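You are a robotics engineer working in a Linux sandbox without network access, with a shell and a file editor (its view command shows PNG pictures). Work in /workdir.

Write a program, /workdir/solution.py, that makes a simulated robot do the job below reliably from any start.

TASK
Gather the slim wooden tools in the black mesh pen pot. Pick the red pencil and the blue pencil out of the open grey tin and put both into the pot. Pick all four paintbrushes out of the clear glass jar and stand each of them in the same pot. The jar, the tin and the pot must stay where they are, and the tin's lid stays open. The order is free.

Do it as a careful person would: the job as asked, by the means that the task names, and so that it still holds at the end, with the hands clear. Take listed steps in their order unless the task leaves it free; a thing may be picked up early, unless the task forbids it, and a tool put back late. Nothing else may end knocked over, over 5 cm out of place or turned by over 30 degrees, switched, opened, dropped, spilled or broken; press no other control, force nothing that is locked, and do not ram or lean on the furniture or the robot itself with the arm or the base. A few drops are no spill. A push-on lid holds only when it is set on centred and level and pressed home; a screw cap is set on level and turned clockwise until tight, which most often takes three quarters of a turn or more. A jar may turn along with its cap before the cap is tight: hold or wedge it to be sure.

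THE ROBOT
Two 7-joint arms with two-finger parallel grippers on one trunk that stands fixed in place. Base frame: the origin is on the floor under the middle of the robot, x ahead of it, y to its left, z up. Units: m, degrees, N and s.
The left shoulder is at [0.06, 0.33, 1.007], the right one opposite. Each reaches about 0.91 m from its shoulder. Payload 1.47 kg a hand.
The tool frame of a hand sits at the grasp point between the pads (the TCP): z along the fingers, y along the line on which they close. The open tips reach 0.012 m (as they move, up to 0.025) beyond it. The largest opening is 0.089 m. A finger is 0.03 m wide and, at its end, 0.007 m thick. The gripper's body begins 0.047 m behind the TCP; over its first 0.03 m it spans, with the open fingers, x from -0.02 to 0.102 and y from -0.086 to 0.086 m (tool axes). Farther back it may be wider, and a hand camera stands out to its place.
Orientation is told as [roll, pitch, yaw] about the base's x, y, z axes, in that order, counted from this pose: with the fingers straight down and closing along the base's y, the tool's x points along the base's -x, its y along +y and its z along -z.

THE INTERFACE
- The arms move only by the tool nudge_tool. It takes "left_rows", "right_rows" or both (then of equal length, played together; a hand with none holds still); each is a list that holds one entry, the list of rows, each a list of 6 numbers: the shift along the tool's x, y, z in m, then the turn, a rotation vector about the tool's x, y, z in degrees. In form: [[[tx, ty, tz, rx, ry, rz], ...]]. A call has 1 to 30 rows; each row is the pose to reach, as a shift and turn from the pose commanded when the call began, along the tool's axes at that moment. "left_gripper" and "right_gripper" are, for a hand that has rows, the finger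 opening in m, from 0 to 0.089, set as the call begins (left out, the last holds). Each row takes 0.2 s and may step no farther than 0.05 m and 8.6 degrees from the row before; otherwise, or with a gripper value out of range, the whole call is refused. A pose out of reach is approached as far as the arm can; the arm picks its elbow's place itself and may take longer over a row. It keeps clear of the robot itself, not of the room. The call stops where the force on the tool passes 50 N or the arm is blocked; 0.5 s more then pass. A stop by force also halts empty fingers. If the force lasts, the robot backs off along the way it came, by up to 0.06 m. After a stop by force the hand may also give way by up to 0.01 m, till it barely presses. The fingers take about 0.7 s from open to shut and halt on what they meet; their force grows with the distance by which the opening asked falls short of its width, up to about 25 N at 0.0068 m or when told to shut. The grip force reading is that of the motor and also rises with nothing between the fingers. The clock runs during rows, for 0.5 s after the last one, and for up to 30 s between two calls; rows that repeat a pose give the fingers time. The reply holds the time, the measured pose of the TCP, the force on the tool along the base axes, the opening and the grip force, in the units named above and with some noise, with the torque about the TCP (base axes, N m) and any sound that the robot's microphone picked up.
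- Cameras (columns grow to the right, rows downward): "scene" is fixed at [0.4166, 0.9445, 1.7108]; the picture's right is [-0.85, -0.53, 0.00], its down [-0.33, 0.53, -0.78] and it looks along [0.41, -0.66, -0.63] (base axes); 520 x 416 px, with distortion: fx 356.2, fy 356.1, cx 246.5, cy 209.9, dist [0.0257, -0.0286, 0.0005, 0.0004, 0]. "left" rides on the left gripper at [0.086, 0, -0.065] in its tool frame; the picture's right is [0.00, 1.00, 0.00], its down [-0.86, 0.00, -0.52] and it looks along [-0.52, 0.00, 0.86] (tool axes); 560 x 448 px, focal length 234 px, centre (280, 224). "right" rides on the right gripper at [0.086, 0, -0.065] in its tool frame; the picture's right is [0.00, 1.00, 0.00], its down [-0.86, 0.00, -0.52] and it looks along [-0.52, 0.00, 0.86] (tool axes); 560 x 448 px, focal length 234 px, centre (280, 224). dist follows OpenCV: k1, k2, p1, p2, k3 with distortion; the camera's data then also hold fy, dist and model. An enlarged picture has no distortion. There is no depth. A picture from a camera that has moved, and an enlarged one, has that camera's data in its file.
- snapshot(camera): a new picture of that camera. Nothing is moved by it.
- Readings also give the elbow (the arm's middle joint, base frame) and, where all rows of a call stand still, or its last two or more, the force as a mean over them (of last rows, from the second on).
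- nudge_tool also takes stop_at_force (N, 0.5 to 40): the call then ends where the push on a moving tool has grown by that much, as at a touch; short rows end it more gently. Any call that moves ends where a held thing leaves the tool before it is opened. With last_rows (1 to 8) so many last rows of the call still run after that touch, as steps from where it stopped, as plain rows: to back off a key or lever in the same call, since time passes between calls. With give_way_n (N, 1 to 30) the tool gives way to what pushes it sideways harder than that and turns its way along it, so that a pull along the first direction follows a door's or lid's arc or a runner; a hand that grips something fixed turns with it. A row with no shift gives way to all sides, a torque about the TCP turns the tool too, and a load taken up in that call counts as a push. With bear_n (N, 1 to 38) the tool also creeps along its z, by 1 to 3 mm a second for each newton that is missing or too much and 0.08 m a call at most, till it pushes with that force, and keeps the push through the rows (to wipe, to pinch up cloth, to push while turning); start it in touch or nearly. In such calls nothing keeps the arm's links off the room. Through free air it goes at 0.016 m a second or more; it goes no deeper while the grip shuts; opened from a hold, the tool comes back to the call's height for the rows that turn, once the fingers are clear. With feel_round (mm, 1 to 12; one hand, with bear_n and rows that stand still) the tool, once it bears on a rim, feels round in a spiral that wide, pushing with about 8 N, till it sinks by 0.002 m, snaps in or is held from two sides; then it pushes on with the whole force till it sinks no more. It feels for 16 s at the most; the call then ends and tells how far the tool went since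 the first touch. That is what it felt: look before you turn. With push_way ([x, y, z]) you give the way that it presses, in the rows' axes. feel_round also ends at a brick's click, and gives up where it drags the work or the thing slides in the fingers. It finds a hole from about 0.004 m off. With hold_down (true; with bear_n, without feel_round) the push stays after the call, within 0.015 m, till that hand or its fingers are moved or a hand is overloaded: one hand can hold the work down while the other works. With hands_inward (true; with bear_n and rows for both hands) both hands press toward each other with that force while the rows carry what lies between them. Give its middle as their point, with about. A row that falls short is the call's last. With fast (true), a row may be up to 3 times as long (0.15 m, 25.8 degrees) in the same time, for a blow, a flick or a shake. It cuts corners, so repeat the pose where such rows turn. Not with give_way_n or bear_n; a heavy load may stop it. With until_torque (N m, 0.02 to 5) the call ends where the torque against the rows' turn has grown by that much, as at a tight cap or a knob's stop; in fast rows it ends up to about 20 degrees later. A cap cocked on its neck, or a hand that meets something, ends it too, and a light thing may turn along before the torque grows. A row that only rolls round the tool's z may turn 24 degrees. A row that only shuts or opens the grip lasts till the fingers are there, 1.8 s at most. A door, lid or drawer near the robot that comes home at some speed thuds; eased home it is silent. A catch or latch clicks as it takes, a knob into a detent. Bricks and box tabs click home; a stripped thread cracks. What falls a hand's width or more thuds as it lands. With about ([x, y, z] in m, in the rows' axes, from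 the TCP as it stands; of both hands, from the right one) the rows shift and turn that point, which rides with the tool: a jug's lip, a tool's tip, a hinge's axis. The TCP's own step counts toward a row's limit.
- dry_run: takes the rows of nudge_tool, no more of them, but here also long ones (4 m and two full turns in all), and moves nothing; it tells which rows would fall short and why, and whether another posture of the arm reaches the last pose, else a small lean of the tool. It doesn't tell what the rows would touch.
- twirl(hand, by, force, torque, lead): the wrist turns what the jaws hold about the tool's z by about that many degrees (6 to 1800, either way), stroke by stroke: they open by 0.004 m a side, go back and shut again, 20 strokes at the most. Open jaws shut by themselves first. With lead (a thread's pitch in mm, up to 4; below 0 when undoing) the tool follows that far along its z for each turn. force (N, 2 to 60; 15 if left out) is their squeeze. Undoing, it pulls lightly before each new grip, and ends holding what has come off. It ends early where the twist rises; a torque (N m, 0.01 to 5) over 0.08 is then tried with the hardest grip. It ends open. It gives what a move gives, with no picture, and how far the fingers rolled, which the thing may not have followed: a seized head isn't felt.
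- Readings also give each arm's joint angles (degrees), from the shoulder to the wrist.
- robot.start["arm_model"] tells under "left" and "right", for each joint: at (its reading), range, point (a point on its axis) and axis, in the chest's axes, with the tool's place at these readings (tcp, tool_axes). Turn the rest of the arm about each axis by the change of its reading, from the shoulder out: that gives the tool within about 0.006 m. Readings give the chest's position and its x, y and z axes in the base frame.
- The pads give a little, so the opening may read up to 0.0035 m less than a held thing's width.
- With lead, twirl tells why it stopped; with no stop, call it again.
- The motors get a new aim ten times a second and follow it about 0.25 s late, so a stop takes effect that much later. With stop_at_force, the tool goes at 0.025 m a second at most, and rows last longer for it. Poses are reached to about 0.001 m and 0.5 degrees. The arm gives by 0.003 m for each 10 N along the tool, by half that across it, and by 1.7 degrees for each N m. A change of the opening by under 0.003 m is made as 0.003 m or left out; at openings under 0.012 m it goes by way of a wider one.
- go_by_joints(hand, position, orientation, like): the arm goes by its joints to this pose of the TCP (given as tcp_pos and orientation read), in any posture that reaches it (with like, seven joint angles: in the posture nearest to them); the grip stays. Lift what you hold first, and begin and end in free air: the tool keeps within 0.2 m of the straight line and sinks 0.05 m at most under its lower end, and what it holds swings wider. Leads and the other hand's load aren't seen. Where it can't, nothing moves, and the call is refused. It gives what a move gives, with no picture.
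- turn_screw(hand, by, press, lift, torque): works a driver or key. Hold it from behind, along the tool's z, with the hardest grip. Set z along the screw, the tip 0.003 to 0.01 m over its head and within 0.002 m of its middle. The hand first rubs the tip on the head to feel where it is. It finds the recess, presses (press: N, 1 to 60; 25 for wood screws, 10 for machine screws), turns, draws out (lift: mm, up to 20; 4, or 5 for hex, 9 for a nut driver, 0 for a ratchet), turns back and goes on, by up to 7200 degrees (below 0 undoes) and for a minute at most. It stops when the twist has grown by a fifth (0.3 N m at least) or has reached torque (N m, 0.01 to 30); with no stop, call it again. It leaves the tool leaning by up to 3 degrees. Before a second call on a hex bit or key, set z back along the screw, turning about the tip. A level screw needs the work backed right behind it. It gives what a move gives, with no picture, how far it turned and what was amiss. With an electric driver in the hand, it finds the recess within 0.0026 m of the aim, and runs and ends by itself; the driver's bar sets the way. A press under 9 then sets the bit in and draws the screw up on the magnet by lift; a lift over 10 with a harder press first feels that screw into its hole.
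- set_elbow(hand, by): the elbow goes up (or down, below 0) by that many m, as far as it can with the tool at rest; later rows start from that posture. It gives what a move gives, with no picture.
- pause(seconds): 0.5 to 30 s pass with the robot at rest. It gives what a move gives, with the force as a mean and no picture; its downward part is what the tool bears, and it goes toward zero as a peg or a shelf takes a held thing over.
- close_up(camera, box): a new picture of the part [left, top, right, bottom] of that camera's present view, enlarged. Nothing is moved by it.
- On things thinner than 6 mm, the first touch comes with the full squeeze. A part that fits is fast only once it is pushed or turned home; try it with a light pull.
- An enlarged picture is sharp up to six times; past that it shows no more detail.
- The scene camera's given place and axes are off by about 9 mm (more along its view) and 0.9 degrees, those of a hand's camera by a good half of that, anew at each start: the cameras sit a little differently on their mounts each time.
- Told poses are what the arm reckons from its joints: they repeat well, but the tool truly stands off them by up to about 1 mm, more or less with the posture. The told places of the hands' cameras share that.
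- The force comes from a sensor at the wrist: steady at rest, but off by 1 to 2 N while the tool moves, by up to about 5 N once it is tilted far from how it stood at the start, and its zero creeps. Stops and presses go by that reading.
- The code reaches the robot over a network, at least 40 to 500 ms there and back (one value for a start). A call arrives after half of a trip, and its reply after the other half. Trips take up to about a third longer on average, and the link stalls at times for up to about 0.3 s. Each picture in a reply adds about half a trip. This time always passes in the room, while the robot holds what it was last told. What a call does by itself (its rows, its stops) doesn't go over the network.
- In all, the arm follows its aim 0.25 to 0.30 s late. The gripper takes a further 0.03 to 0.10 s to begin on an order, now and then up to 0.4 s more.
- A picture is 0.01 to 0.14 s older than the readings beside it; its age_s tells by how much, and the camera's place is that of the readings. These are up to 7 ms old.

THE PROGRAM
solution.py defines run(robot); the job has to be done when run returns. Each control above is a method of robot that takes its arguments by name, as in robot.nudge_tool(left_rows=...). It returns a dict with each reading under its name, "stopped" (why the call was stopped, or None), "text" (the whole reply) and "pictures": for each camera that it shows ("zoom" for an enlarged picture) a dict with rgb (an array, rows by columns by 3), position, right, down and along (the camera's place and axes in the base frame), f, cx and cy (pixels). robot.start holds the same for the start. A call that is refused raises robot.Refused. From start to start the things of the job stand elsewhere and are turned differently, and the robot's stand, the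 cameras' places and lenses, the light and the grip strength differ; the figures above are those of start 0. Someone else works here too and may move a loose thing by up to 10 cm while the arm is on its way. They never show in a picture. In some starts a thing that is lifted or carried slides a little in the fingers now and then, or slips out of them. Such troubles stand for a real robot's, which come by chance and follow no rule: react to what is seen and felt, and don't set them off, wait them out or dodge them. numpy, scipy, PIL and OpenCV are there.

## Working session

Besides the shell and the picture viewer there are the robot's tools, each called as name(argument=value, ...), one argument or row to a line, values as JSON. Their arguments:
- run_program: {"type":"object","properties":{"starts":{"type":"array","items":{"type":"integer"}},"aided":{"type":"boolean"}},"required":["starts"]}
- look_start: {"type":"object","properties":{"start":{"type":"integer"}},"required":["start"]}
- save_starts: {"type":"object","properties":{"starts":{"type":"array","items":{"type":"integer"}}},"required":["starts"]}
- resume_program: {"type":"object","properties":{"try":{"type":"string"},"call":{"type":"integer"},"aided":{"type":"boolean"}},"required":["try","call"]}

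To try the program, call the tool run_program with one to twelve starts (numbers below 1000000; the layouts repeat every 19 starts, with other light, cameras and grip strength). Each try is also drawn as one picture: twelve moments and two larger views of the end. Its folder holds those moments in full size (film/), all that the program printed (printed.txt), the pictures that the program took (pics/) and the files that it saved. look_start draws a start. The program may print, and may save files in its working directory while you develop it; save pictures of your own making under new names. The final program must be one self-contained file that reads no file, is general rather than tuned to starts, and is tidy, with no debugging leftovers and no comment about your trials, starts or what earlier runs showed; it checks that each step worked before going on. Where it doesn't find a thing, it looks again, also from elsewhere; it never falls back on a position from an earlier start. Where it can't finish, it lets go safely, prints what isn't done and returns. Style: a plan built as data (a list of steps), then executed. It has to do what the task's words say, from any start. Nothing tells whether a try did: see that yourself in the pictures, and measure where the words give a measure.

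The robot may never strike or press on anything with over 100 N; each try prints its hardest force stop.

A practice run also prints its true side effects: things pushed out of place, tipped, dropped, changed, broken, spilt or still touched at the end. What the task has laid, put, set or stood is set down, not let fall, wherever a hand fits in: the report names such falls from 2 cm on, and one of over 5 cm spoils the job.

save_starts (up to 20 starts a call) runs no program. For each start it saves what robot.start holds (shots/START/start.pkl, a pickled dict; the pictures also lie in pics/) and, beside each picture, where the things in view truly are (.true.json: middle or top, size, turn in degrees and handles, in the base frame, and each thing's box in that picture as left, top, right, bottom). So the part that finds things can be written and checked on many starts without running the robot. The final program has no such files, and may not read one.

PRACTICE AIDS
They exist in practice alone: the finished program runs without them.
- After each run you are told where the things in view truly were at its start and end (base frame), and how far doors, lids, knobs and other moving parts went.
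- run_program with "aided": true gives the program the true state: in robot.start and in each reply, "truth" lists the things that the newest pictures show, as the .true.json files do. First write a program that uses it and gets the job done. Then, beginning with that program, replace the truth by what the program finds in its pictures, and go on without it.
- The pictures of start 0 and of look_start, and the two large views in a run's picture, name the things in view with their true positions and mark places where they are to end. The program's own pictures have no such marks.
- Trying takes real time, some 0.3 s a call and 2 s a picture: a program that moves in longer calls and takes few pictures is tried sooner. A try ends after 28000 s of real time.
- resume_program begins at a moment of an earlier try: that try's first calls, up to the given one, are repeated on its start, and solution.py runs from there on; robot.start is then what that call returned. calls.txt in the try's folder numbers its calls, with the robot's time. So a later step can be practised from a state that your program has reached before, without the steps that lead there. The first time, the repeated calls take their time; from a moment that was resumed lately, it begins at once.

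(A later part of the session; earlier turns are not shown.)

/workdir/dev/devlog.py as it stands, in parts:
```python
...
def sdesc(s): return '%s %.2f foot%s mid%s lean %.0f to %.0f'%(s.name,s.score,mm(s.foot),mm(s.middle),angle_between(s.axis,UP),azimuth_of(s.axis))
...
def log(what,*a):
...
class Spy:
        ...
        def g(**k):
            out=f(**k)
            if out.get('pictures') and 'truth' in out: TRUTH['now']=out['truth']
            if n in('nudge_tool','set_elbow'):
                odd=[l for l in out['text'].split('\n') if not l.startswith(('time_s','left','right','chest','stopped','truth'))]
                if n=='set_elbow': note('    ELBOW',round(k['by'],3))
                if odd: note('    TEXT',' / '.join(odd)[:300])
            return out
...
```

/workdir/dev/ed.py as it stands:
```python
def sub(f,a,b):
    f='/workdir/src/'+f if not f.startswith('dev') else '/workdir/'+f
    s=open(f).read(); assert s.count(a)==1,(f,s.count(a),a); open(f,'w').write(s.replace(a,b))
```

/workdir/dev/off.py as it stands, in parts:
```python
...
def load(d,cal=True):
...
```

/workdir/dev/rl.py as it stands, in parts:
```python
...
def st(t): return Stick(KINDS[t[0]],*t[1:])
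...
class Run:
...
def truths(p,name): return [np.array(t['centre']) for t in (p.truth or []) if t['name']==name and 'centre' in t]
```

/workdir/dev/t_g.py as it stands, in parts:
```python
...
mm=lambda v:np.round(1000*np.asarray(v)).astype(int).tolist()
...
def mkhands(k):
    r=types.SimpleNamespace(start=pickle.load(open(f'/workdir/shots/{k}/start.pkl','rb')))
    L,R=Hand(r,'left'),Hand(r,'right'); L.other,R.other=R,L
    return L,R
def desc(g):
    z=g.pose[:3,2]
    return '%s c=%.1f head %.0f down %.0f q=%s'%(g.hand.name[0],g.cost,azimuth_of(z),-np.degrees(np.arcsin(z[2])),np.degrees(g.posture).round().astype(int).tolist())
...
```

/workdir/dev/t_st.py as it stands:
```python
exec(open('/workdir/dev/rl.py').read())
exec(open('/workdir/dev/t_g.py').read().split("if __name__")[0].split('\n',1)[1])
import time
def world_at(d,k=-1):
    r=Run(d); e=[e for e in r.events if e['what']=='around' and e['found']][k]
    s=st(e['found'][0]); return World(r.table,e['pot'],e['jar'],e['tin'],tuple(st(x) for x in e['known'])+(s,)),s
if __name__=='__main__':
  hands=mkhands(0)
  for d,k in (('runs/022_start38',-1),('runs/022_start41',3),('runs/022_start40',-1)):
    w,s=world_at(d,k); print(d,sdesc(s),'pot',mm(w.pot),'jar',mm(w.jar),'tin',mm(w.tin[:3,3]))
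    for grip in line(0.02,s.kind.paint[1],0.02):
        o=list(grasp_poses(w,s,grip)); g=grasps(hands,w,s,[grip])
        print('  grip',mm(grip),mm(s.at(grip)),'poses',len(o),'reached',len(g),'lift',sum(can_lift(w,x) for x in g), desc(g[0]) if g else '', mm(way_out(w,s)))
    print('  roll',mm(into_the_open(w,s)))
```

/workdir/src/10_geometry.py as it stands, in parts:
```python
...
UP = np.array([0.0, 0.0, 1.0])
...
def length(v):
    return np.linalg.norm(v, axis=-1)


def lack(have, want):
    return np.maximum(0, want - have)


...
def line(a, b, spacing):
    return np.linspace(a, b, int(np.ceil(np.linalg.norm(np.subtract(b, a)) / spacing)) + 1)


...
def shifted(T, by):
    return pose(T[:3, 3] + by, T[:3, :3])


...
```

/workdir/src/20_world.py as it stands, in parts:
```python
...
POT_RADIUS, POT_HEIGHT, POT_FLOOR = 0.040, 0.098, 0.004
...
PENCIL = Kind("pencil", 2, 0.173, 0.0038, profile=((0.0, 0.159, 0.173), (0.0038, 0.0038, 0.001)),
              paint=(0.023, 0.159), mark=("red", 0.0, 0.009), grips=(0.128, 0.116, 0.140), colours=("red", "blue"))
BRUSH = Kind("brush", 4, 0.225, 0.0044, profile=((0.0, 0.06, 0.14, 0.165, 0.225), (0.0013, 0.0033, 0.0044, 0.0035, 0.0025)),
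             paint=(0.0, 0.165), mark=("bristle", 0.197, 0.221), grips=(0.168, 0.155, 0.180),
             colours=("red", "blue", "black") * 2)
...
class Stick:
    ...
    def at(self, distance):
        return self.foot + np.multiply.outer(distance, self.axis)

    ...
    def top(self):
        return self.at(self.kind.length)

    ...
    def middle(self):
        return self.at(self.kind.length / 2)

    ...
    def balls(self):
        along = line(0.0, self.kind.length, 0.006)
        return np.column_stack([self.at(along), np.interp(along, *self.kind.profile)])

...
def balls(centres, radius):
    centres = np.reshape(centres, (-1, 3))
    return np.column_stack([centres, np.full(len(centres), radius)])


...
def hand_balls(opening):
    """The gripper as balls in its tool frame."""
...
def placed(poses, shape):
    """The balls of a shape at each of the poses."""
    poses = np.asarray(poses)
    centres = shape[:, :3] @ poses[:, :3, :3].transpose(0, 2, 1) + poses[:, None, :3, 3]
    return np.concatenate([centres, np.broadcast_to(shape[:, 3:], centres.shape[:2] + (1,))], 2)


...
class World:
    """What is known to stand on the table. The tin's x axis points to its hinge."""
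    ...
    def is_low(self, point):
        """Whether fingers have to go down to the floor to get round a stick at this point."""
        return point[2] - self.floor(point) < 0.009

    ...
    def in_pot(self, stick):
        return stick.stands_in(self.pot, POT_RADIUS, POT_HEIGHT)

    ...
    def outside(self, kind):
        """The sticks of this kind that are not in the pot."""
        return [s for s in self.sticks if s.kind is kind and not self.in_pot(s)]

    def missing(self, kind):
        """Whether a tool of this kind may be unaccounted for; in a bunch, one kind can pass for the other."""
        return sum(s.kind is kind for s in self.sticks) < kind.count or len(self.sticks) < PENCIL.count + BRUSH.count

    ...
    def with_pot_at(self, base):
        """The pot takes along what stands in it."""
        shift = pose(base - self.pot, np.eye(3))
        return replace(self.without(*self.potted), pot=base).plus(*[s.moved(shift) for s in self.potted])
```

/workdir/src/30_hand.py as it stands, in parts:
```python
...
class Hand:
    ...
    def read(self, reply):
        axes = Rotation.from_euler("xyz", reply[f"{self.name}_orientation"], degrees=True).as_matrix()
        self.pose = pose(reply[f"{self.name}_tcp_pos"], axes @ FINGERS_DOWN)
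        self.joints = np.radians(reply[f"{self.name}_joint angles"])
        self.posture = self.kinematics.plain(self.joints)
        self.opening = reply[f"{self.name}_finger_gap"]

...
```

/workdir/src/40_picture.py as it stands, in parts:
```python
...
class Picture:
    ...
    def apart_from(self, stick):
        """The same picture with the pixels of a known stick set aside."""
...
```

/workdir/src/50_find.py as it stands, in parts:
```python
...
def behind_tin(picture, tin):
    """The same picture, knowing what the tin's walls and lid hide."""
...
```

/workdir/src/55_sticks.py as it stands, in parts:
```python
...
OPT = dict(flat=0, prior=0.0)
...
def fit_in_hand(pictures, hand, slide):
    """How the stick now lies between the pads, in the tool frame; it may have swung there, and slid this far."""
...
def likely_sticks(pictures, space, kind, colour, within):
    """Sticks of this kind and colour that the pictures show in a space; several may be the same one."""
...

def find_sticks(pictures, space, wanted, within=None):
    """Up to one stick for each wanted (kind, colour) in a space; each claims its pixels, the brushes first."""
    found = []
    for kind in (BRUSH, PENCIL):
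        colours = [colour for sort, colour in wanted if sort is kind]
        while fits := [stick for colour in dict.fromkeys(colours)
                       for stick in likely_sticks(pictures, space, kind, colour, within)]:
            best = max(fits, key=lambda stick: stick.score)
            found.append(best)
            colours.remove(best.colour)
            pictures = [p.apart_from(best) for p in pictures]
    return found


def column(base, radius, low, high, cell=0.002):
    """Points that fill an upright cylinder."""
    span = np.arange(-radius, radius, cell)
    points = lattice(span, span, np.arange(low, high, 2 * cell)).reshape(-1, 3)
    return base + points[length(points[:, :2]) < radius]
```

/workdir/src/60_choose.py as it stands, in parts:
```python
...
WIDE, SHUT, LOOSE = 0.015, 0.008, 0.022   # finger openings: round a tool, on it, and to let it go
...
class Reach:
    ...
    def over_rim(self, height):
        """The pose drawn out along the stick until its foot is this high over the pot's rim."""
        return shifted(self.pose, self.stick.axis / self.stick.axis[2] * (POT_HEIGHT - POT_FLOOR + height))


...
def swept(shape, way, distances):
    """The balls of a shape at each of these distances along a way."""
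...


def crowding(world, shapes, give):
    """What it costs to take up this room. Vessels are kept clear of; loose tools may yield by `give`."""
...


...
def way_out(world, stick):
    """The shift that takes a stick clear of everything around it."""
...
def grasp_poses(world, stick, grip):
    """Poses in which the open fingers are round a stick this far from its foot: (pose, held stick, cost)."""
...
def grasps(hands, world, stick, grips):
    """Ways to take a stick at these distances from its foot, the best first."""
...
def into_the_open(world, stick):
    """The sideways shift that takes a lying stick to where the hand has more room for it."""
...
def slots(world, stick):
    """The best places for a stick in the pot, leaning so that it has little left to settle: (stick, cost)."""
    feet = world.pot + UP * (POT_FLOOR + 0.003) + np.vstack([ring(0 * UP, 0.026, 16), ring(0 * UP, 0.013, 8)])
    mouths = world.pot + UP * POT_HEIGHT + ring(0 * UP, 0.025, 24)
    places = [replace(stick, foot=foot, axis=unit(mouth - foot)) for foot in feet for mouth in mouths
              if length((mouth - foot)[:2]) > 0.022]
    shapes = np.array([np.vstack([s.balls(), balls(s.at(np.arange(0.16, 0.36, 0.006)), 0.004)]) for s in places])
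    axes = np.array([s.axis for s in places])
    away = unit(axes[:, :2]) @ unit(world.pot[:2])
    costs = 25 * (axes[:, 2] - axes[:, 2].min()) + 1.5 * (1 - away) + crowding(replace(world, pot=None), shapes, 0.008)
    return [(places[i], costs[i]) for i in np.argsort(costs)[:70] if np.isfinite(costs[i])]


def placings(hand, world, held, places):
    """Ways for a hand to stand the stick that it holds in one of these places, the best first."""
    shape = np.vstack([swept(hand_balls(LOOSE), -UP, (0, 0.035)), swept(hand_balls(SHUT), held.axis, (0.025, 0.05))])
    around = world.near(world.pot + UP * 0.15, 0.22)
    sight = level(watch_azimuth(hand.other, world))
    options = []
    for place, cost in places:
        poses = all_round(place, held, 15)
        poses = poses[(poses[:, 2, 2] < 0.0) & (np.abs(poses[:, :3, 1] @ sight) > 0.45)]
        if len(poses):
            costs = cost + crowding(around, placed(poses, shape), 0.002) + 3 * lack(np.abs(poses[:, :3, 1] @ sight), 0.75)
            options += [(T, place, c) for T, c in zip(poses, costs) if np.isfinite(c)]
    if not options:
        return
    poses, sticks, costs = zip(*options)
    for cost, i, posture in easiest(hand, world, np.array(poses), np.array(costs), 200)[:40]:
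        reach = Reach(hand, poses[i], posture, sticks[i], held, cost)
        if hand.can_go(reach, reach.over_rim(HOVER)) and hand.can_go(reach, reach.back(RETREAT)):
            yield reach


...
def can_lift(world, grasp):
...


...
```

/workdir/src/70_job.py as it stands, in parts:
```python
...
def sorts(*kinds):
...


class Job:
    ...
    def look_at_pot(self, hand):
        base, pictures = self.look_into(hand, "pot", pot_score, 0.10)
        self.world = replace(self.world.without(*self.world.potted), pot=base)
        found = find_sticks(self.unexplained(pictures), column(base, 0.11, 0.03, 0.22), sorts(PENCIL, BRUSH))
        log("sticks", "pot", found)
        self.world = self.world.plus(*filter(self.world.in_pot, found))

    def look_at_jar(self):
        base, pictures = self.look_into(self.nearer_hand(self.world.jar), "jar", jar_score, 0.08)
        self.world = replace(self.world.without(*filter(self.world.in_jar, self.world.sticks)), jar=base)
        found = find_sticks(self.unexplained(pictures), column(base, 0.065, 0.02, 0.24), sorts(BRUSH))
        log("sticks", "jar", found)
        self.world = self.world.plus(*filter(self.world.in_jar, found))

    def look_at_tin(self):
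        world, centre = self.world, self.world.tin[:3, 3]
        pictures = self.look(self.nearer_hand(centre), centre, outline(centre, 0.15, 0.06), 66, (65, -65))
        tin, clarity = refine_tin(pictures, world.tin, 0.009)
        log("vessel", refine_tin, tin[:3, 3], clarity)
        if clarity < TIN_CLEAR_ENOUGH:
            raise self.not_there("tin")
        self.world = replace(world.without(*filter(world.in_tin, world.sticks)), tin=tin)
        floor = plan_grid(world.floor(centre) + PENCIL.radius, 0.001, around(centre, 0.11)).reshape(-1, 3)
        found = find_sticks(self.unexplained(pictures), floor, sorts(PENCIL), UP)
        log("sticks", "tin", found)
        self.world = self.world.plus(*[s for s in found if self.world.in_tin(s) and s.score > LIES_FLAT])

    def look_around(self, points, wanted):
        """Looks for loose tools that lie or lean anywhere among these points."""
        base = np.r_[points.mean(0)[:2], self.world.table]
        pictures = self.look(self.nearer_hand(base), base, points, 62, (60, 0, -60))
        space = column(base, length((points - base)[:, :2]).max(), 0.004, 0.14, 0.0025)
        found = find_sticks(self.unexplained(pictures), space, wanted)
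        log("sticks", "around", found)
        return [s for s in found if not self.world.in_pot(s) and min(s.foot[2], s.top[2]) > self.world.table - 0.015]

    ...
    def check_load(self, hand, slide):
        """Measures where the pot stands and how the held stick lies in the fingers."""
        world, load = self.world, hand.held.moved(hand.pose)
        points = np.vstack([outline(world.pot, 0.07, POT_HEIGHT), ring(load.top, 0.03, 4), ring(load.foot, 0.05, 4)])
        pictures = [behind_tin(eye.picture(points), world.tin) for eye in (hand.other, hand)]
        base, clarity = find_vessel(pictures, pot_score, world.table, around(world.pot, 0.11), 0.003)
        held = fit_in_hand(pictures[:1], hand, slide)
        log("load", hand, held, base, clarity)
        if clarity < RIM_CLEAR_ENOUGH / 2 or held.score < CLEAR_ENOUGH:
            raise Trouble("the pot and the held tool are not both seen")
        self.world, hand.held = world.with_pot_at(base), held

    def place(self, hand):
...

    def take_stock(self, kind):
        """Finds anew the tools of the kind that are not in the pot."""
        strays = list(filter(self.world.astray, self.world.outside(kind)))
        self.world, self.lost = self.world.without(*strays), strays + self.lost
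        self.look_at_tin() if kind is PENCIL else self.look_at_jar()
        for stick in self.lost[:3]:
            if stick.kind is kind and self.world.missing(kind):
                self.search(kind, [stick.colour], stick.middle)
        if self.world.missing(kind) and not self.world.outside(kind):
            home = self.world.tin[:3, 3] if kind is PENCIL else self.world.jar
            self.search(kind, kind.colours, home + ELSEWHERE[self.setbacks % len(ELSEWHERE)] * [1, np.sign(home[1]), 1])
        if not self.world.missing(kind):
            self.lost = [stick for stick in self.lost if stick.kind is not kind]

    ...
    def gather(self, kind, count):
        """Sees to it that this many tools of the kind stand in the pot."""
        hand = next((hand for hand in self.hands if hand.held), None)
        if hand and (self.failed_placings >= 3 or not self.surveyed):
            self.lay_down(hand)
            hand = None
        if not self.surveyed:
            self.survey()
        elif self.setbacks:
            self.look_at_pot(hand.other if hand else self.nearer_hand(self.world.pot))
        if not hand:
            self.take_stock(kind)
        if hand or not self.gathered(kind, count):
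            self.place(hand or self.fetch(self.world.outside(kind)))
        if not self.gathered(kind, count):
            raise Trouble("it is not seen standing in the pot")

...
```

```bash
cd /workdir; cat > dev/t_fs.py <<'EOF'
exec(open('/workdir/dev/rl.py').read())
from multiprocessing import Pool
VAR=[dict(flat=0,prior=0.0),dict(flat=1,prior=0.15)]
def cases(d):
    try: r=Run(d)
    except KeyError: return []
    out=[]
    for e in r.events:
        if e['what'] not in('jar','pot'): continue
        base=e[e['what']]; pics=r.pics(e['pic']-e['n'],e['pic'])
        tr={}
        for p in pics[-2:]:
            t=[(n,c) for n in('pencil','art brush') for c in truths(p,n) if length((c-base)[:2])<0.05 and c[2]>0.85]
            if len(t)>len(tr): tr=t
        if len(tr)<2 or (e['what']=='pot' and len(tr)<3): continue
        for s in e['known']: pics=[p.apart_from(st(s)) for p in pics]
        pics=[behind_tin(p,e['tin']) for p in pics]; w=World(r.table,e['pot'],e['jar'],e['tin']); res=[]
        for v in VAR:
            OPT.update(v)
            if e['what']=='pot': found=list(filter(w.in_pot,find_sticks(pics,column(base,0.11,0.03,0.22),sorts(PENCIL,BRUSH))))
            else: found=list(filter(w.in_jar,find_sticks(pics,column(base,0.065,0.02,0.24),sorts(BRUSH))))
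            rows=[]
            for s in found:
                n,c=min(tr,key=lambda t:length(np.cross(t[1]-s.foot,s.axis)))
                rows.append((s.kind.name,s.colour,n.split()[-1],1000*length(np.cross(c-s.foot,s.axis)),1000*(s.middle-c)@s.axis,s.score,1000*(s.foot[2]-r.table)))
            res.append(rows)
        out.append((d,e['what'],e['pic'],[n.split()[-1] for n,c in tr],res))
    return out
if __name__=='__main__':
    ds=[d for a in sys.argv[1:] for d in sorted(glob.glob('runs/%s*'%a)) if os.path.exists(d+'/meta.pkl')]
    with Pool(2) as P: allr=sum(P.map(cases,ds,1),[])
    pickle.dump(allr,open('dev/fs.pkl','wb'))
    for what in('jar','pot'):
        for i in range(len(VAR)):
            X=[x for x in allr if x[1]==what]; rows=[r for x in X for r in x[4][i]]
            wrong=[(x[0][5:],x[2]) for x in X if sorted(x[3])!=sorted(r[0] for r in x[4][i])]
            al=np.array([r[4] for r in rows]); off=np.array([r[3] for r in rows])
            print(what,VAR[i],len(X),'wrong',wrong,'along p5,50,95',np.percentile(al,[1,5,50,95,99]).round(1),'off p50,95',np.percentile(off,[50,95]).round(1),'foot z',np.percentile([r[6] for r in rows],[0,2,50,98,100]).round())
EOF
nohup python3 dev/t_fs.py 027 > dev/fs.txt 2>&1 &
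sleep 2; grep -n -A60 "paintbrush 4" runs/027_start56/log.txt | grep -v "play\|ELBOW\|TEXT" | cut -c1-200 | head -40; grep -c . runs/027_start56/log.txt; tail -32 runs/027_start56/log.txt | grep -v "play\|ELBOW\|TEXT" | cut -c1-220
```

```text
342:== stand paintbrush 4 of 4 in the pot (real 1348 s, pic 123)
349-  vessel jar_score [627, -209, 798] 0.58 pic 127
350-      truth brush[702, 64, 897]121 brush[702, 57, 899]84 brush[788, 22, 808]153 brush[693, 85, 899]96 pencil[686, 67, 876]56 pencil[684, 74, 876]56 jar[625, -210, 875]0 tin[622, 270, 829]0 pot[671
359-  seen in around blue pencil 0.92 foot[898, 27, 815] mid[811, 25, 810] lean 93 to -179
360-      truth brush[702, 64, 897]121 pot[671, 62, 804] brush[702, 57, 899]84 brush[788, 22, 808]153 brush[693, 85, 899]96 pencil[686, 67, 876]56 pencil[684, 74, 876]56 pot[671, 62, 849]0 jar[625, -2
364-  seen in around blue brush 1.23 foot[899, 28, 816] mid[786, 25, 809] lean 94 to -178
365-      truth brush[702, 64, 897]121 pot[671, 62, 804] brush[702, 57, 899]84 brush[788, 22, 808]153 brush[693, 85, 899]96 pencil[686, 67, 876]56 pencil[684, 74, 876]56 pot[671, 62, 849]0 jar[625, -2
366-  TROUBLE there is no room to take the blue brush
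372-  vessel pot_score [671, 63, 798] 0.40 pic 139
373-  seen in pot red brush 1.10 foot[639, 46, 806] mid[700, 65, 897] lean 35 to 18
374-  seen in pot black brush 1.00 foot[642, 47, 804] mid[703, 58, 899] lean 33 to 11
375-  seen in pot red brush 0.93 foot[635, 65, 805] mid[693, 86, 899] lean 33 to 20
376-  seen in pot blue pencil 0.92 foot[639, 51, 805] mid[685, 68, 877] lean 35 to 20
377-  seen in pot red pencil 0.96 foot[643, 61, 794] mid[686, 76, 867] lean 32 to 18
378-      truth brush[702, 64, 897]121 brush[702, 57, 899]84 brush[788, 22, 808]153 brush[693, 85, 899]96 pencil[686, 67, 876]56 pencil[684, 74, 876]56 jar[625, -210, 875]0 pot[671, 62, 849]0 tin[622,
387-  vessel jar_score [626, -209, 798] 0.56 pic 143
388-      truth brush[702, 64, 897]121 brush[702, 57, 899]84 brush[788, 22, 808]153 brush[693, 85, 899]96 pencil[686, 67, 876]56 pencil[684, 74, 876]56 jar[625, -210, 875]0 tin[622, 270, 829]0 pot[671
397-  seen in around blue pencil 0.93 foot[898, 27, 816] mid[812, 25, 811] lean 94 to -178
398-      truth brush[702, 64, 897]121 brush[702, 57, 899]84 brush[788, 22, 808]153 brush[693, 85, 899]96 pencil[686, 67, 876]56 pencil[684, 74, 876]56 pot[671, 62, 849]0 jar[625, -210, 875]0 tin[622,
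402-  seen in around blue brush 1.26 foot[899, 28, 816] mid[787, 24, 809] lean 94 to -178
727
  seen in around blue brush 1.26 foot[899, 28, 816] mid[787, 25, 809] lean 94 to -178
      truth brush[702, 64, 897]121 brush[702, 57, 899]84 brush[788, 22, 808]153 brush[693, 85, 899]96 pencil[686, 67, 876]56 pencil[684, 74, 876]56 pot[671, 62, 849]0 jar[625, -210, 875]0 tin[622, 270, 829]0
  TROUBLE there is no room to take the blue brush
  vessel pot_score [671, 63, 798] 0.40 pic 283
  seen in pot red brush 1.10 foot[639, 46, 806] mid[701, 66, 898] lean 35 to 17
  seen in pot black brush 0.97 foot[642, 46, 805] mid[703, 58, 899] lean 34 to 11
  seen in pot red brush 0.92 foot[636, 65, 804] mid[693, 86, 899] lean 33 to 20
  seen in pot blue brush 0.66 foot[666, 45, 776] mid[692, 70, 882] lean 19 to 43
  seen in pot blue brush 0.54 foot[629, 51, 777] mid[679, 64, 877] lean 27 to 15
  seen in pot red pencil 0.84 foot[644, 63, 793] mid[686, 75, 868] lean 30 to 17
      truth brush[702, 64, 897]121 brush[702, 57, 899]84 brush[788, 22, 808]153 brush[693, 85, 899]96 pencil[686, 67, 876]56 pencil[684, 74, 876]56 jar[625, -210, 875]0 pot[671, 62, 849]0 tin[622, 270, 829]0
  vessel jar_score [626, -209, 798] 0.57 pic 287
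      truth brush[702, 64, 897]121 brush[702, 57, 899]84 brush[788, 22, 808]153 brush[693, 85, 899]96 pencil[686, 67, 876]56 pencil[684, 74, 876]56 jar[625, -210, 875]0 tin[622, 270, 829]0 pot[671, 62, 849]0
== take the hands away (real 2391 s, pic 287)
end real 2397 s
```

```bash
cd /workdir; cat dev/t_g.py | cut -c1-200 | head -40; cat > dev/t_s2.py <<'EOF'
exec(open('/workdir/dev/t_st.py').read().split("if __name__")[0])
for a in sys.argv[1:]:
    d,k=a.split(':'); d='runs/'+d; hands=mkhands(int(d.split('start')[1])%19)
    w,s=world_at(d,int(k)); print(d,sdesc(s),'pot',mm(w.pot),'jar',mm(w.jar),'tin',mm(w.tin[:3,3]))
    for grip in line(0.02,s.kind.length-0.01,0.02):
        o=list(grasp_poses(w,s,grip)); g=grasps(hands,w,s,[grip])
        print('  grip',mm(grip),mm(s.at(grip)),'low',w.is_low(s.at(grip)),'poses',len(o),'reached',len(g),'appr',sum(x.approach>0 for x in g[:20]),'lift',sum(can_lift(w,x) for x in g[:20]), desc(g[0]) if g else '', mm(way_out(w,s)))
    print('  roll',mm(into_the_open(w,s)))
EOF
python3 dev/t_s2.py 027_start56:-1 023_start55:-1
```

```text
exec(open('/workdir/dev/off.py').read())
mm=lambda v:np.round(1000*np.asarray(v)).astype(int).tolist()
def layout(k):
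    out={}
    for f in glob.glob(f'/workdir/shots/{k}/pics/*.true.json'):
        d=json.load(open(f)); d=d if isinstance(d,list) else d.get('things',d)
        for t in d: out.setdefault(t['name'],set()).add(tuple(t.get('centre',t.get('top'))[:2]))
    pot=min(out['pen pot']) if 'pen pot' in out else (0.607,0.13)
    if 'cash tin' in out: tin=np.array(min(out['cash tin']))
    elif 'pencil' in out: tin=np.array(max(out['pencil']))
    elif 'brush jar' in out: tin=np.array(min(out['brush jar']))-[.003,-.48]
    else: tin=np.array(min(out['art brush']))-[.006,-.02]-[.003,-.48]
    tin=np.r_[np.round((tin-[.022,.02])/.05)*.05+[.022,.02],.8]; jar=tin+[.003,-.48,0]
    st=[Stick(PENCIL,'blue',tin+[0,.0865,.006],np.array([0,-1.,0])),Stick(PENCIL,'red',tin+[-.034,.0865,.006],np.array([0,-1.,0]))]
    for c,a,b in [('red',(4,-12,13),(8,-24,178)),('black',(13,-5,14),(20,-17,179)),('blue',(13,5,14),(25,3,178)),('red',(-7,9,13),(24,15,175))]:
        st.append(Stick(BRUSH,c,jar+np.array(a)/1000,unit(np.subtract(b,a))))
    return World(.8,np.r_[pot,.8],jar,pose(tin,np.eye(3)),tuple(st))
def mkhands(k):
    r=types.SimpleNamespace(start=pickle.load(open(f'/workdir/shots/{k}/start.pkl','rb')))
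    L,R=Hand(r,'left'),Hand(r,'right'); L.other,R.other=R,L
    return L,R
def desc(g):
    z=g.pose[:3,2]
    return '%s c=%.1f head %.0f down %.0f q=%s'%(g.hand.name[0],g.cost,azimuth_of(z),-np.degrees(np.arcsin(z[2])),np.degrees(g.posture).round().astype(int).tolist())
def hdesc(h):
    grip=-h.foot[0]/h.axis[0]; return 'grip %.0f slant %.0f way %d depth %.0f'%(1000*grip,-np.degrees(np.arcsin(h.axis[2])),np.sign(h.axis[0]),1000*(fingertip(SHUT)-h.at(grip)[2]))
if __name__=='__main__':
  for k in map(int,sys.argv[1:]):
    w=layout(k); hands=mkhands(k); print('layout',k,'pot',w.pot,'tin',w.tin[:2,3])
    for n in range(6):
        t0=time.time()
        todo=[s for s in w.sticks if not w.in_pot(s)]
        todo=[s for s in todo if s.kind is todo[0].kind][:1 if n<2 else 9]
        g=best_grasp(hands,w,todo,[])
        if g is None: print('  none'); break
        t1=time.time(); w2=w.without(g.stick)
        p=next(placings(g.hand,w2,g.held,slots(w2,g.stick)))
        print('  %-11s %.0fs'%(g.stick.name,t1-t0),hdesc(g.held),desc(g),'pinch %.1f'%pinching(w2,g.pose[None])[0],'room %.1f out %.0f'%(1000*w2.room(placed([g.pose],hand_balls(WIDE)),False)[0],1000*l
        s=p.stick; mouth=s.at((POT_HEIGHT-.007)/s.axis[2]); d=unit((s.axis*[1,1,0]))
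        s=replace(s,foot=s.foot-.003*UP,axis=unit(mouth+.008*d-s.foot+.003*UP))Traceback (most recent call last):
  File "/workdir/dev/t_s2.py", line 1, in <module>
    exec(open('/workdir/dev/t_st.py').read().split("if __name__")[0])
    ~~~~^^^^^^^^^^^^^^^^^^^^^^^^^^^^^^^^^^^^^^^^^^^^^^^^^^^^^^^^^^^^^
  File "<string>", line 2
    exec(open('/workdir/dev/t_g.py').read().split("
                                                  ^
SyntaxError: unterminated string literal (detected at line 2)
```

```bash
cd /workdir; sed -i '1s/.*/exec(open("\/workdir\/dev\/t_st.py").read().rsplit("if __name__",1)[0])/' dev/t_s2.py; python3 dev/t_s2.py 027_start56:-1 023_start55:-1; cat dev/fs.txt
```

```text
runs/027_start56 blue brush 1.26 foot[899, 28, 816] mid[787, 25, 809] lean 94 to -178 pot [672, 63, 798] jar [627, -210, 798] tin [621, 272, 798]
  grip 20 [879, 27, 815] low False poses 256 reached 2 appr 2 lift 2 r c=14.0 head 29 down 44 q=[22, 81, 3, 30, 6, 24, 22] [0, 0, 120]
  grip 40 [860, 27, 813] low False poses 175 reached 13 appr 13 lift 8 r c=10.6 head 16 down 49 q=[27, 73, -6, 42, -4, 25, 33] [0, 0, 120]
  grip 59 [840, 26, 812] low False poses 109 reached 10 appr 10 lift 5 l c=10.1 head 16 down 49 q=[34, 69, -17, 46, -23, 39, 45] [0, 0, 120]
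  grip 78 [821, 25, 811] low False poses 58 reached 11 appr 11 lift 6 r c=10.3 head 33 down 57 q=[23, 65, 3, 51, 6, 32, 21] [0, 0, 120]
  grip 98 [801, 25, 810] low False poses 32 reached 4 appr 4 lift 3 r c=9.8 head 24 down 60 q=[27, 61, -1, 58, 0, 31, 27] [0, 0, 120]
  grip 118 [782, 24, 808] low False poses 16 reached 0 appr 0 lift 0  [0, 0, 120]
  grip 137 [763, 24, 807] low True poses 9 reached 0 appr 0 lift 0  [0, 0, 120]
  grip 156 [743, 23, 806] low True poses 4 reached 0 appr 0 lift 0  [0, 0, 120]
  grip 176 [724, 23, 805] low True poses 0 reached 0 appr 0 lift 0  [0, 0, 120]
  grip 195 [704, 22, 803] low True poses 0 reached 0 appr 0 lift 0  [0, 0, 120]
  grip 215 [685, 22, 802] low True poses 0 reached 0 appr 0 lift 0  [0, 0, 120]
  roll [0, 0, 0]
runs/023_start55 red pencil 0.97 foot[687, -34, 801] mid[769, -62, 801] lean 90 to -18 pot [615, -43, 799] jar [575, -210, 799] tin [572, 271, 799]
  grip 20 [706, -41, 801] low True poses 26 reached 0 appr 0 lift 0  [0, 0, 120]
  grip 38 [723, -46, 801] low True poses 36 reached 0 appr 0 lift 0  [0, 0, 120]
  grip 56 [740, -52, 801] low True poses 50 reached 0 appr 0 lift 0  [0, 0, 120]
  grip 74 [757, -58, 801] low True poses 59 reached 0 appr 0 lift 0  [0, 0, 120]
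  grip 92 [774, -63, 801] low True poses 72 reached 5 appr 5 lift 2 r c=8.6 head -18 down 78 q=[24, 70, -4, 33, -4, 68, 43] [0, 0, 120]
  grip 109 [791, -69, 801] low True poses 81 reached 0 appr 0 lift 0  [0, 0, 120]
  grip 127 [808, -74, 801] low True poses 90 reached 0 appr 0 lift 0  [0, 0, 120]
  grip 145 [825, -80, 801] low True poses 90 reached 0 appr 0 lift 0  [0, 0, 120]
  grip 163 [842, -86, 801] low True poses 90 reached 0 appr 0 lift 0  [0, 0, 120]
  roll [0, 0, 0]
```

```bash
cd /workdir; sed -n '342,$p' runs/027_start56/log.txt | grep -E "TROUBLE|grasp|raking|aim|placing" | cut -c1-200 | uniq -c; ls runs/027_start56; ls shots; python3 - <<'EOF'
import pickle,glob
for f in sorted(glob.glob('/workdir/shots/*/start.pkl'))[:25]:
    s=pickle.load(open(f,'rb')); print(f.split('/')[-2],s['chest position'],s['chest axes'][0],end='; ')
EOF
grep -n "def any_grasp" -B3 -A4 runs/027_start56/solution.py 2>/dev/null | head -20
```

```text
     10   TROUBLE there is no room to take the blue brush
calls.txt
film
film.png
log.txt
meta.pkl
pics
printed.txt
solution.py
0
1
10
11
12
13
14
15
16
17
18
2
3
4
5
6
7
8
9
0 [-0.0002, -0.0, 1.007] [1.0, -0.0002, 0.0]; 1 [0.0001, 0.0001, 1.0072] [1.0, -0.0002, 0.0]; 10 [0.0, 0.0001, 1.0071] [1.0, -0.0002, 0.0]; 11 [-0.0001, 0.0001, 1.007] [1.0, -0.0002, 0.0]; 12 [0.0, 0.0002, 1.0073] [1.0, -0.0002, 0.0]; 13 [-0.0001, 0.0, 1.007] [1.0, -0.0002, 0.0]; 14 [-0.0001, 0.0001, 1.0069] [1.0, -0.0002, 0.0]; 15 [0.0001, -0.0, 1.0069] [1.0, -0.0002, 0.0]; 16 [0.0003, 0.0001, 1.0071] [1.0, -0.0002, 0.0]; 17 [0.0001, -0.0, 1.0071] [1.0, -0.0002, 0.0]; 18 [0.0, -0.0, 1.007] [1.0, -0.0002, 0.0]; 2 [0.0001, 0.0001, 1.0071] [1.0, -0.0002, 0.0]; 3 [0.0, 0.0001, 1.0069] [1.0, -0.0002, 0.0]; 4 [-0.0001, 0.0, 1.0071] [1.0, -0.0002, 0.0]; 5 [0.0001, -0.0002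, 1.0069] [1.0, -0.0002, 0.0]; 6 [0.0, -0.0002, 1.0071] [1.0, -0.0002, 0.0]; 7 [0.0, 0.0001, 1.0069] [1.0, -0.0002, 0.0]; 8 [-0.0, 0.0, 1.0071] [1.0, -0.0002, 0.0]; 9 [0.0001, -0.0001, 1.0072] [1.0, 0.0, 0.0]; 1547-    return best[1]
1548-
1549-
1550:def any_grasp(hands, world, sticks, tried):
1551-    """The best way to take one of these sticks anywhere along its length, or None."""
1552-    options = [g for s in sticks for g in grasps(hands, world, s, line(0.02, s.kind.paint[1], 0.02))]
1553-    return next((grasp for grasp in ranked(options, tried) if can_lift(world, grasp)), None)
1554-
```

```bash
cd /workdir; python3 - <<'EOF'
exec(open('/workdir/dev/ed.py').read())
# per-grip shortlist
sub('60_choose.py','''    options = [g for s in sticks for g in grasps(hands, world, s, line(0.02, s.kind.paint[1], 0.02))]
''','''    options = [g for s in sticks for grip in line(0.015, s.kind.paint[1], 0.015) for g in grasps(hands, world, s, [grip])]
''')
# steeper way in
sub('60_choose.py','''        """The pose drawn out along the stick until its foot is this high over the pot's rim."""
        return shifted(self.pose, self.stick.axis / self.stick.axis[2] * (POT_HEIGHT - POT_FLOOR + height))
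''','''        """The pose drawn out of the pot until the stick's foot is this high over the rim."""
        return shifted(self.pose, rising(self.stick) * (POT_HEIGHT - POT_FLOOR + height))


def rising(stick):
    """The way up from a place in the pot, per unit of height; it is steep, so that the foot passes the mouth's middle."""
    way = stick.axis + 1.4 * UP
    return way / way[2]
''')
sub('60_choose.py','''    shapes = np.array([np.vstack([s.balls(), balls(s.at(np.arange(0.16, 0.36, 0.006)), 0.004)]) for s in places])
''','''    shapes = np.array([swept(s.balls(), rising(s), np.arange(0.0, 0.13, 0.02)) for s in places])
''')
sub('60_choose.py','''    shape = np.vstack([swept(hand_balls(LOOSE), -UP, (0, 0.035)), swept(hand_balls(SHUT), held.axis, (0.025, 0.05))])
    around''','''    leaving, coming = swept(hand_balls(LOOSE), -UP, (0, 0.035)), hand_balls(SHUT)
    around''')
sub('60_choose.py','''            costs = cost + crowding(around, placed(poses, shape), 0.002) + 3 * lack(np.abs(poses[:, :3, 1] @ sight), 0.75)
''','''            shapes = np.hstack([placed(poses, leaving)] + [placed(poses, swept(coming, rising(place), [0])) + np.r_[h * rising(place), 0] for h in (0.025, 0.05)])
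            costs = cost + crowding(around, shapes, 0.002) + 3 * lack(np.abs(poses[:, :3, 1] @ sight), 0.75)
''')
sub('60_choose.py','''[placed(poses, swept(coming, rising(place), [0])) + np.r_[h * rising(place), 0] for h in (0.025, 0.05)])''','''[placed(poses, coming) + np.r_[h * rising(place), 0] for h in (0.025, 0.05)])''')
# stock
sub('70_job.py','''            if stick.kind is kind and self.world.missing(kind):
                self.search''','''            if stick in strays or stick.kind is kind and self.world.missing(kind):
                self.search''')
# load
sub('70_job.py','''        held = fit_in_hand(pictures[:1], hand, slide)
''','''        world, side_view = world.with_pot_at(base), pictures[0]
        for stick in world.sticks:
            side_view = side_view.apart_from(stick) if stick.colour == load.colour else side_view
        held = fit_in_hand([side_view], hand, slide)
''')
sub('70_job.py','''        self.world, hand.held = world.with_pot_at(base), held
''','''        self.world, hand.held = world, held
''')
EOF
grep -n "rising" src/*.py | cut -c1-120; cat dev/fs.txt
```

```text
src/30_hand.py:106:                (rise, rising), (sink, sinking) = outs[i], ins[j]
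src/30_hand.py:107:                swinging = line(rising[-1], sinking[-1], 0.05)
src/30_hand.py:109:                path, postures = rise + swing + sink[::-1], np.vstack([rising, swinging, sinking[::-1
src/60_choose.py:36:        return shifted(self.pose, rising(self.stick) * (POT_HEIGHT - POT_FLOOR + height))
src/60_choose.py:39:def rising(stick):
src/60_choose.py:206:    shapes = np.array([swept(s.balls(), rising(s), np.arange(0.0, 0.13, 0.02)) for s in places])
src/60_choose.py:223:            shapes = np.hstack([placed(poses, leaving)] + [placed(poses, coming) + np.r_[h * rising
```

```bash
cd /workdir; sed -i 's/rising(/way_up(/g' src/60_choose.py; sleep 240; cat dev/fs.txt
```

```text
(no output)
```

```bash
cd /workdir; for i in $(seq 56); do [ -s dev/fs.txt ] && break; sleep 10; done; cat dev/fs.txt
```

```text
(no output)
```

```bash
cd /workdir; ps aux | grep t_fs | head -5; for i in $(seq 50); do [ -s dev/fs.txt ] && break; sleep 10; done; cat dev/fs.txt
```

```text
agent     9117  0.0  0.0   4320  2680 ?        S    12:30   0:00 grep t_fs
jar {'flat': 0, 'prior': 0.0} 48 wrong [] along p5,50,95 [-2.2 -1.6 -0.2  2.1  4.3] off p50,95 [1.1 2.1] foot z [12. 12. 14. 18. 19.]
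jar {'flat': 1, 'prior': 0.15} 48 wrong [] along p5,50,95 [-2.2 -1.4 -0.1  2.7  3.7] off p50,95 [1.1 2.1] foot z [12. 12. 14. 18. 20.]
pot {'flat': 0, 'prior': 0.0} 75 wrong [('027_start56', 283), ('027_start65', 96)] along p5,50,95 [-7.3 -3.9  0.3  3.2  7.6] off p50,95 [1.7 9. ] foot z [-22.  -6.   6.  15.  16.]
pot {'flat': 1, 'prior': 0.15} 75 wrong [('027_start56', 139), ('027_start65', 96), ('027_start65', 112), ('027_start67', 80), ('027_start67', 96), ('027_start67', 112)] along p5,50,95 [-7.7 -4.2  0.4  4.2 33.1] off p50,95 [1.7 9.2] foot z [-22.  -6.   6.  16.  18.]
```

```bash
cd /workdir; python3 - <<'EOF'
import pickle,numpy as np
A=pickle.load(open('dev/fs.pkl','rb'))
for x in A:
    if any(sorted(x[3])!=sorted(r[0] for r in rows) for rows in x[4]):
        print(x[0],x[2],len([n for n in x[3] if n=='brush']),'brushes true')
        for rows in x[4]: print('    ',' | '.join('%s %s>%s off%.0f al%.0f s%.2f z%.0f'%(r[1],r[0][0],r[2][0],*r[3:]) for r in rows))
S=np.array([r[5] for x in A if x[1]=='pot' for r in x[4][0] if r[0]=='brush']); print(np.percentile(S,[0,1,3,10,50]))
EOF
```

```text
runs/027_start56 139 3 brushes true
     red b>b off2 al-0 s1.10 z7 | black b>b off2 al0 s1.00 z6 | red b>b off1 al-0 s0.93 z6 | blue p>p off1 al0 s0.92 z7 | red p>p off7 al-6 s0.96 z-4
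     red b>b off2 al-0 s1.10 z7 | black b>b off2 al0 s1.00 z6 | red b>b off1 al-0 s0.93 z6 | blue b>p off4 al8 s0.66 z-22 | blue p>p off2 al1 s0.82 z9 | red p>p off5 al2 s0.86 z13
runs/027_start56 283 3 brushes true
     red b>b off2 al0 s1.10 z8 | black b>b off1 al0 s0.97 z7 | red b>b off1 al0 s0.92 z6 | blue b>p off5 al8 s0.66 z-22 | blue b>p off7 al-2 s0.54 z-21 | red p>p off6 al-6 s0.84 z-5
     red b>b off2 al0 s1.10 z8 | black b>b off1 al0 s0.97 z7 | red b>b off1 al0 s0.92 z6 | blue p>p off1 al-0 s0.91 z7 | red p>p off8 al-6 s0.96 z-4
runs/027_start65 96 3 brushes true
     red b>b off3 al-0 s0.89 z5 | red b>b off2 al1 s0.94 z6 | blue b>p off2 al30 s0.70 z16 | black b>b off1 al1 s0.85 z13 | red p>p off10 al4 s0.96 z13 | blue p>p off2 al3 s0.47 z11
     red b>b off3 al-0 s0.89 z5 | red b>b off2 al1 s0.94 z6 | blue b>p off2 al32 s0.68 z18 | black b>b off1 al3 s0.80 z16 | black b>b off2 al-8 s0.54 z-1 | red p>p off10 al5 s0.96 z13 | blue p>p off0 al2 s0.43 z9
runs/027_start65 112 4 brushes true
     blue b>b off1 al1 s1.14 z5 | red b>b off3 al2 s0.97 z5 | red b>p off1 al30 s0.82 z15 | blue b>p off4 al27 s0.81 z14 | red p>b off1 al-19 s0.87 z10 | blue p>p off2 al0 s0.65 z6
     blue b>b off1 al1 s1.14 z5 | red b>b off3 al2 s0.97 z5 | red b>p off1 al31 s0.80 z16 | blue b>p off3 al34 s0.81 z10 | black b>b off2 al2 s0.84 z7 | red p>b off12 al-19 s0.88 z17
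runs/027_start67 80 2 brushes true
     red b>b off0 al-1 s1.04 z5 | red b>b off2 al-0 s0.91 z5 | blue p>p off4 al-1 s0.94 z2 | red p>p off6 al2 s0.92 z12
     red b>b off0 al-1 s1.04 z5 | red b>b off2 al-0 s0.91 z5 | blue b>p off4 al38 s0.77 z15 | red p>p off2 al-0 s0.95 z5
runs/027_start67 96 3 brushes true
     red b>b off1 al0 s1.04 z6 | black b>b off2 al0 s0.88 z7 | red b>b off2 al-0 s0.90 z5 | red p>p off3 al0 s0.87 z6 | blue p>p off6 al0 s0.95 z9
     red b>b off1 al-0 s1.04 z6 | black b>b off2 al1 s0.88 z7 | red b>b off2 al-1 s0.90 z4 | blue b>p off4 al41 s0.80 z17 | red p>p off11 al3 s0.96 z9
runs/027_start67 112 4 brushes true
     blue b>b off2 al0 s1.13 z6 | red b>b off0 al-1 s1.02 z6 | red b>b off2 al0 s0.85 z7 | black b>b off3 al0 s0.86 z3 | blue p>p off2 al-3 s0.95 z2 | red p>p off3 al1 s0.79 z9
     blue b>b off2 al0 s1.13 z6 | red b>b off0 al-1 s1.02 z6 | red b>b off2 al0 s0.85 z7 | black b>b off3 al1 s0.86 z3 | blue b>p off2 al39 s0.70 z13 | red p>p off7 al-6 s0.97 z-6
[0.53874118 0.69720483 0.85073363 0.91363117 1.01865753]
```

```bash
cd /workdir; python3 - <<'EOF'
exec(open('/workdir/dev/ed.py').read())
sub('55_sticks.py','''def find_sticks(pictures, space, wanted, within=None):''','''def find_sticks(pictures, space, wanted, table, within=None):''')
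sub('55_sticks.py','''        while fits := [stick for colour in dict.fromkeys(colours)
                       for stick in likely_sticks(pictures, space, kind, colour, within)]:
            best = max(fits, key=lambda stick: stick.score)
''','''        for _ in range(kind.count):
            fits = [stick for colour in dict.fromkeys(colours) for stick in likely_sticks(pictures, space, kind, colour, within)
                    if min(stick.foot[2], stick.top[2]) > table - 0.012]
            if not fits:
                break
            best = max(fits, key=lambda stick: stick.score)
''')
sub('70_job.py','''column(base, 0.11, 0.03, 0.22), sorts(PENCIL, BRUSH))''','''column(base, 0.11, 0.03, 0.22), sorts(PENCIL, BRUSH), base[2])''')
sub('70_job.py','''column(base, 0.065, 0.02, 0.24), sorts(BRUSH))''','''column(base, 0.065, 0.02, 0.24), sorts(BRUSH), base[2])''')
sub('70_job.py','''floor, sorts(PENCIL), UP)''','''floor, sorts(PENCIL), world.table, UP)''')
sub('70_job.py','''space, wanted)
        log("sticks", "around", found)
        return [s for s in found if not self.world.in_pot(s) and min(s.foot[2], s.top[2]) > self.world.table - 0.015]''','''space, wanted, base[2])
        log("sticks", "around", found)
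        return [s for s in found if not self.world.in_pot(s)]''')
sub('70_job.py','''    def take_stock(self, kind):
        """Finds anew the tools of the kind that are not in the pot."""''','''    def take_stock(self, kind, expected):
        """Finds anew the tools of the kind that are not in the pot; this many are expected."""''')
sub('70_job.py','''            if stick in strays or stick.kind is kind and self.world.missing(kind):''','''            if stick.kind is kind and len(self.world.outside(kind)) < expected:''')
sub('70_job.py','''            self.take_stock(kind)''','''            self.take_stock(kind, kind.count - count + 1)''')
sub('dev/t_fs.py',"VAR=[dict(flat=0,prior=0.0),dict(flat=1,prior=0.15)]","VAR=[dict(flat=0,prior=0.0),dict(flat=1,prior=0.0)]")
sub('dev/t_fs.py',"sorts(PENCIL,BRUSH))","sorts(PENCIL,BRUSH),r.table)")
sub('dev/t_fs.py',"sorts(BRUSH))","sorts(BRUSH),r.table)")
sub('dev/t_fs.py',"if e['what'] not in('jar','pot'): continue","if e['what'] not in('pot',): continue")
sub('dev/t_fs.py',"for what in('jar','pot'):","for what in('pot',):")
EOF
grep -n "sorts(PENCIL)\|shafts = " src/70_job.py; OMP_NUM_THREADS=1 OPENBLAS_NUM_THREADS=1 nohup python3 dev/t_fs.py 027 > dev/fs.txt 2>&1 &
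for i in $(seq 57); do [ -s dev/fs.txt ] && grep -q pot dev/fs.txt && break; sleep 10; done; cat dev/fs.txt
```

```text
122:        found = find_sticks(self.unexplained(pictures), floor, sorts(PENCIL), world.table, UP)
137:        shafts = [(PENCIL, colour) for colour in dict.fromkeys(colours)]
pot {'flat': 0, 'prior': 0.0} 75 wrong [('027_start65', 96)] along p5,50,95 [-7.3 -3.8  0.3  3.2  6.7] off p50,95 [1.7 9.2] foot z [-10.  -5.   6.  15.  16.]
pot {'flat': 1, 'prior': 0.0} 75 wrong [('027_start65', 96), ('027_start67', 80)] along p5,50,95 [-13.9  -3.7   0.4   3.3  18.9] off p50,95 [1.7 8.6] foot z [-10.  -4.   6.  15.  18.]
```

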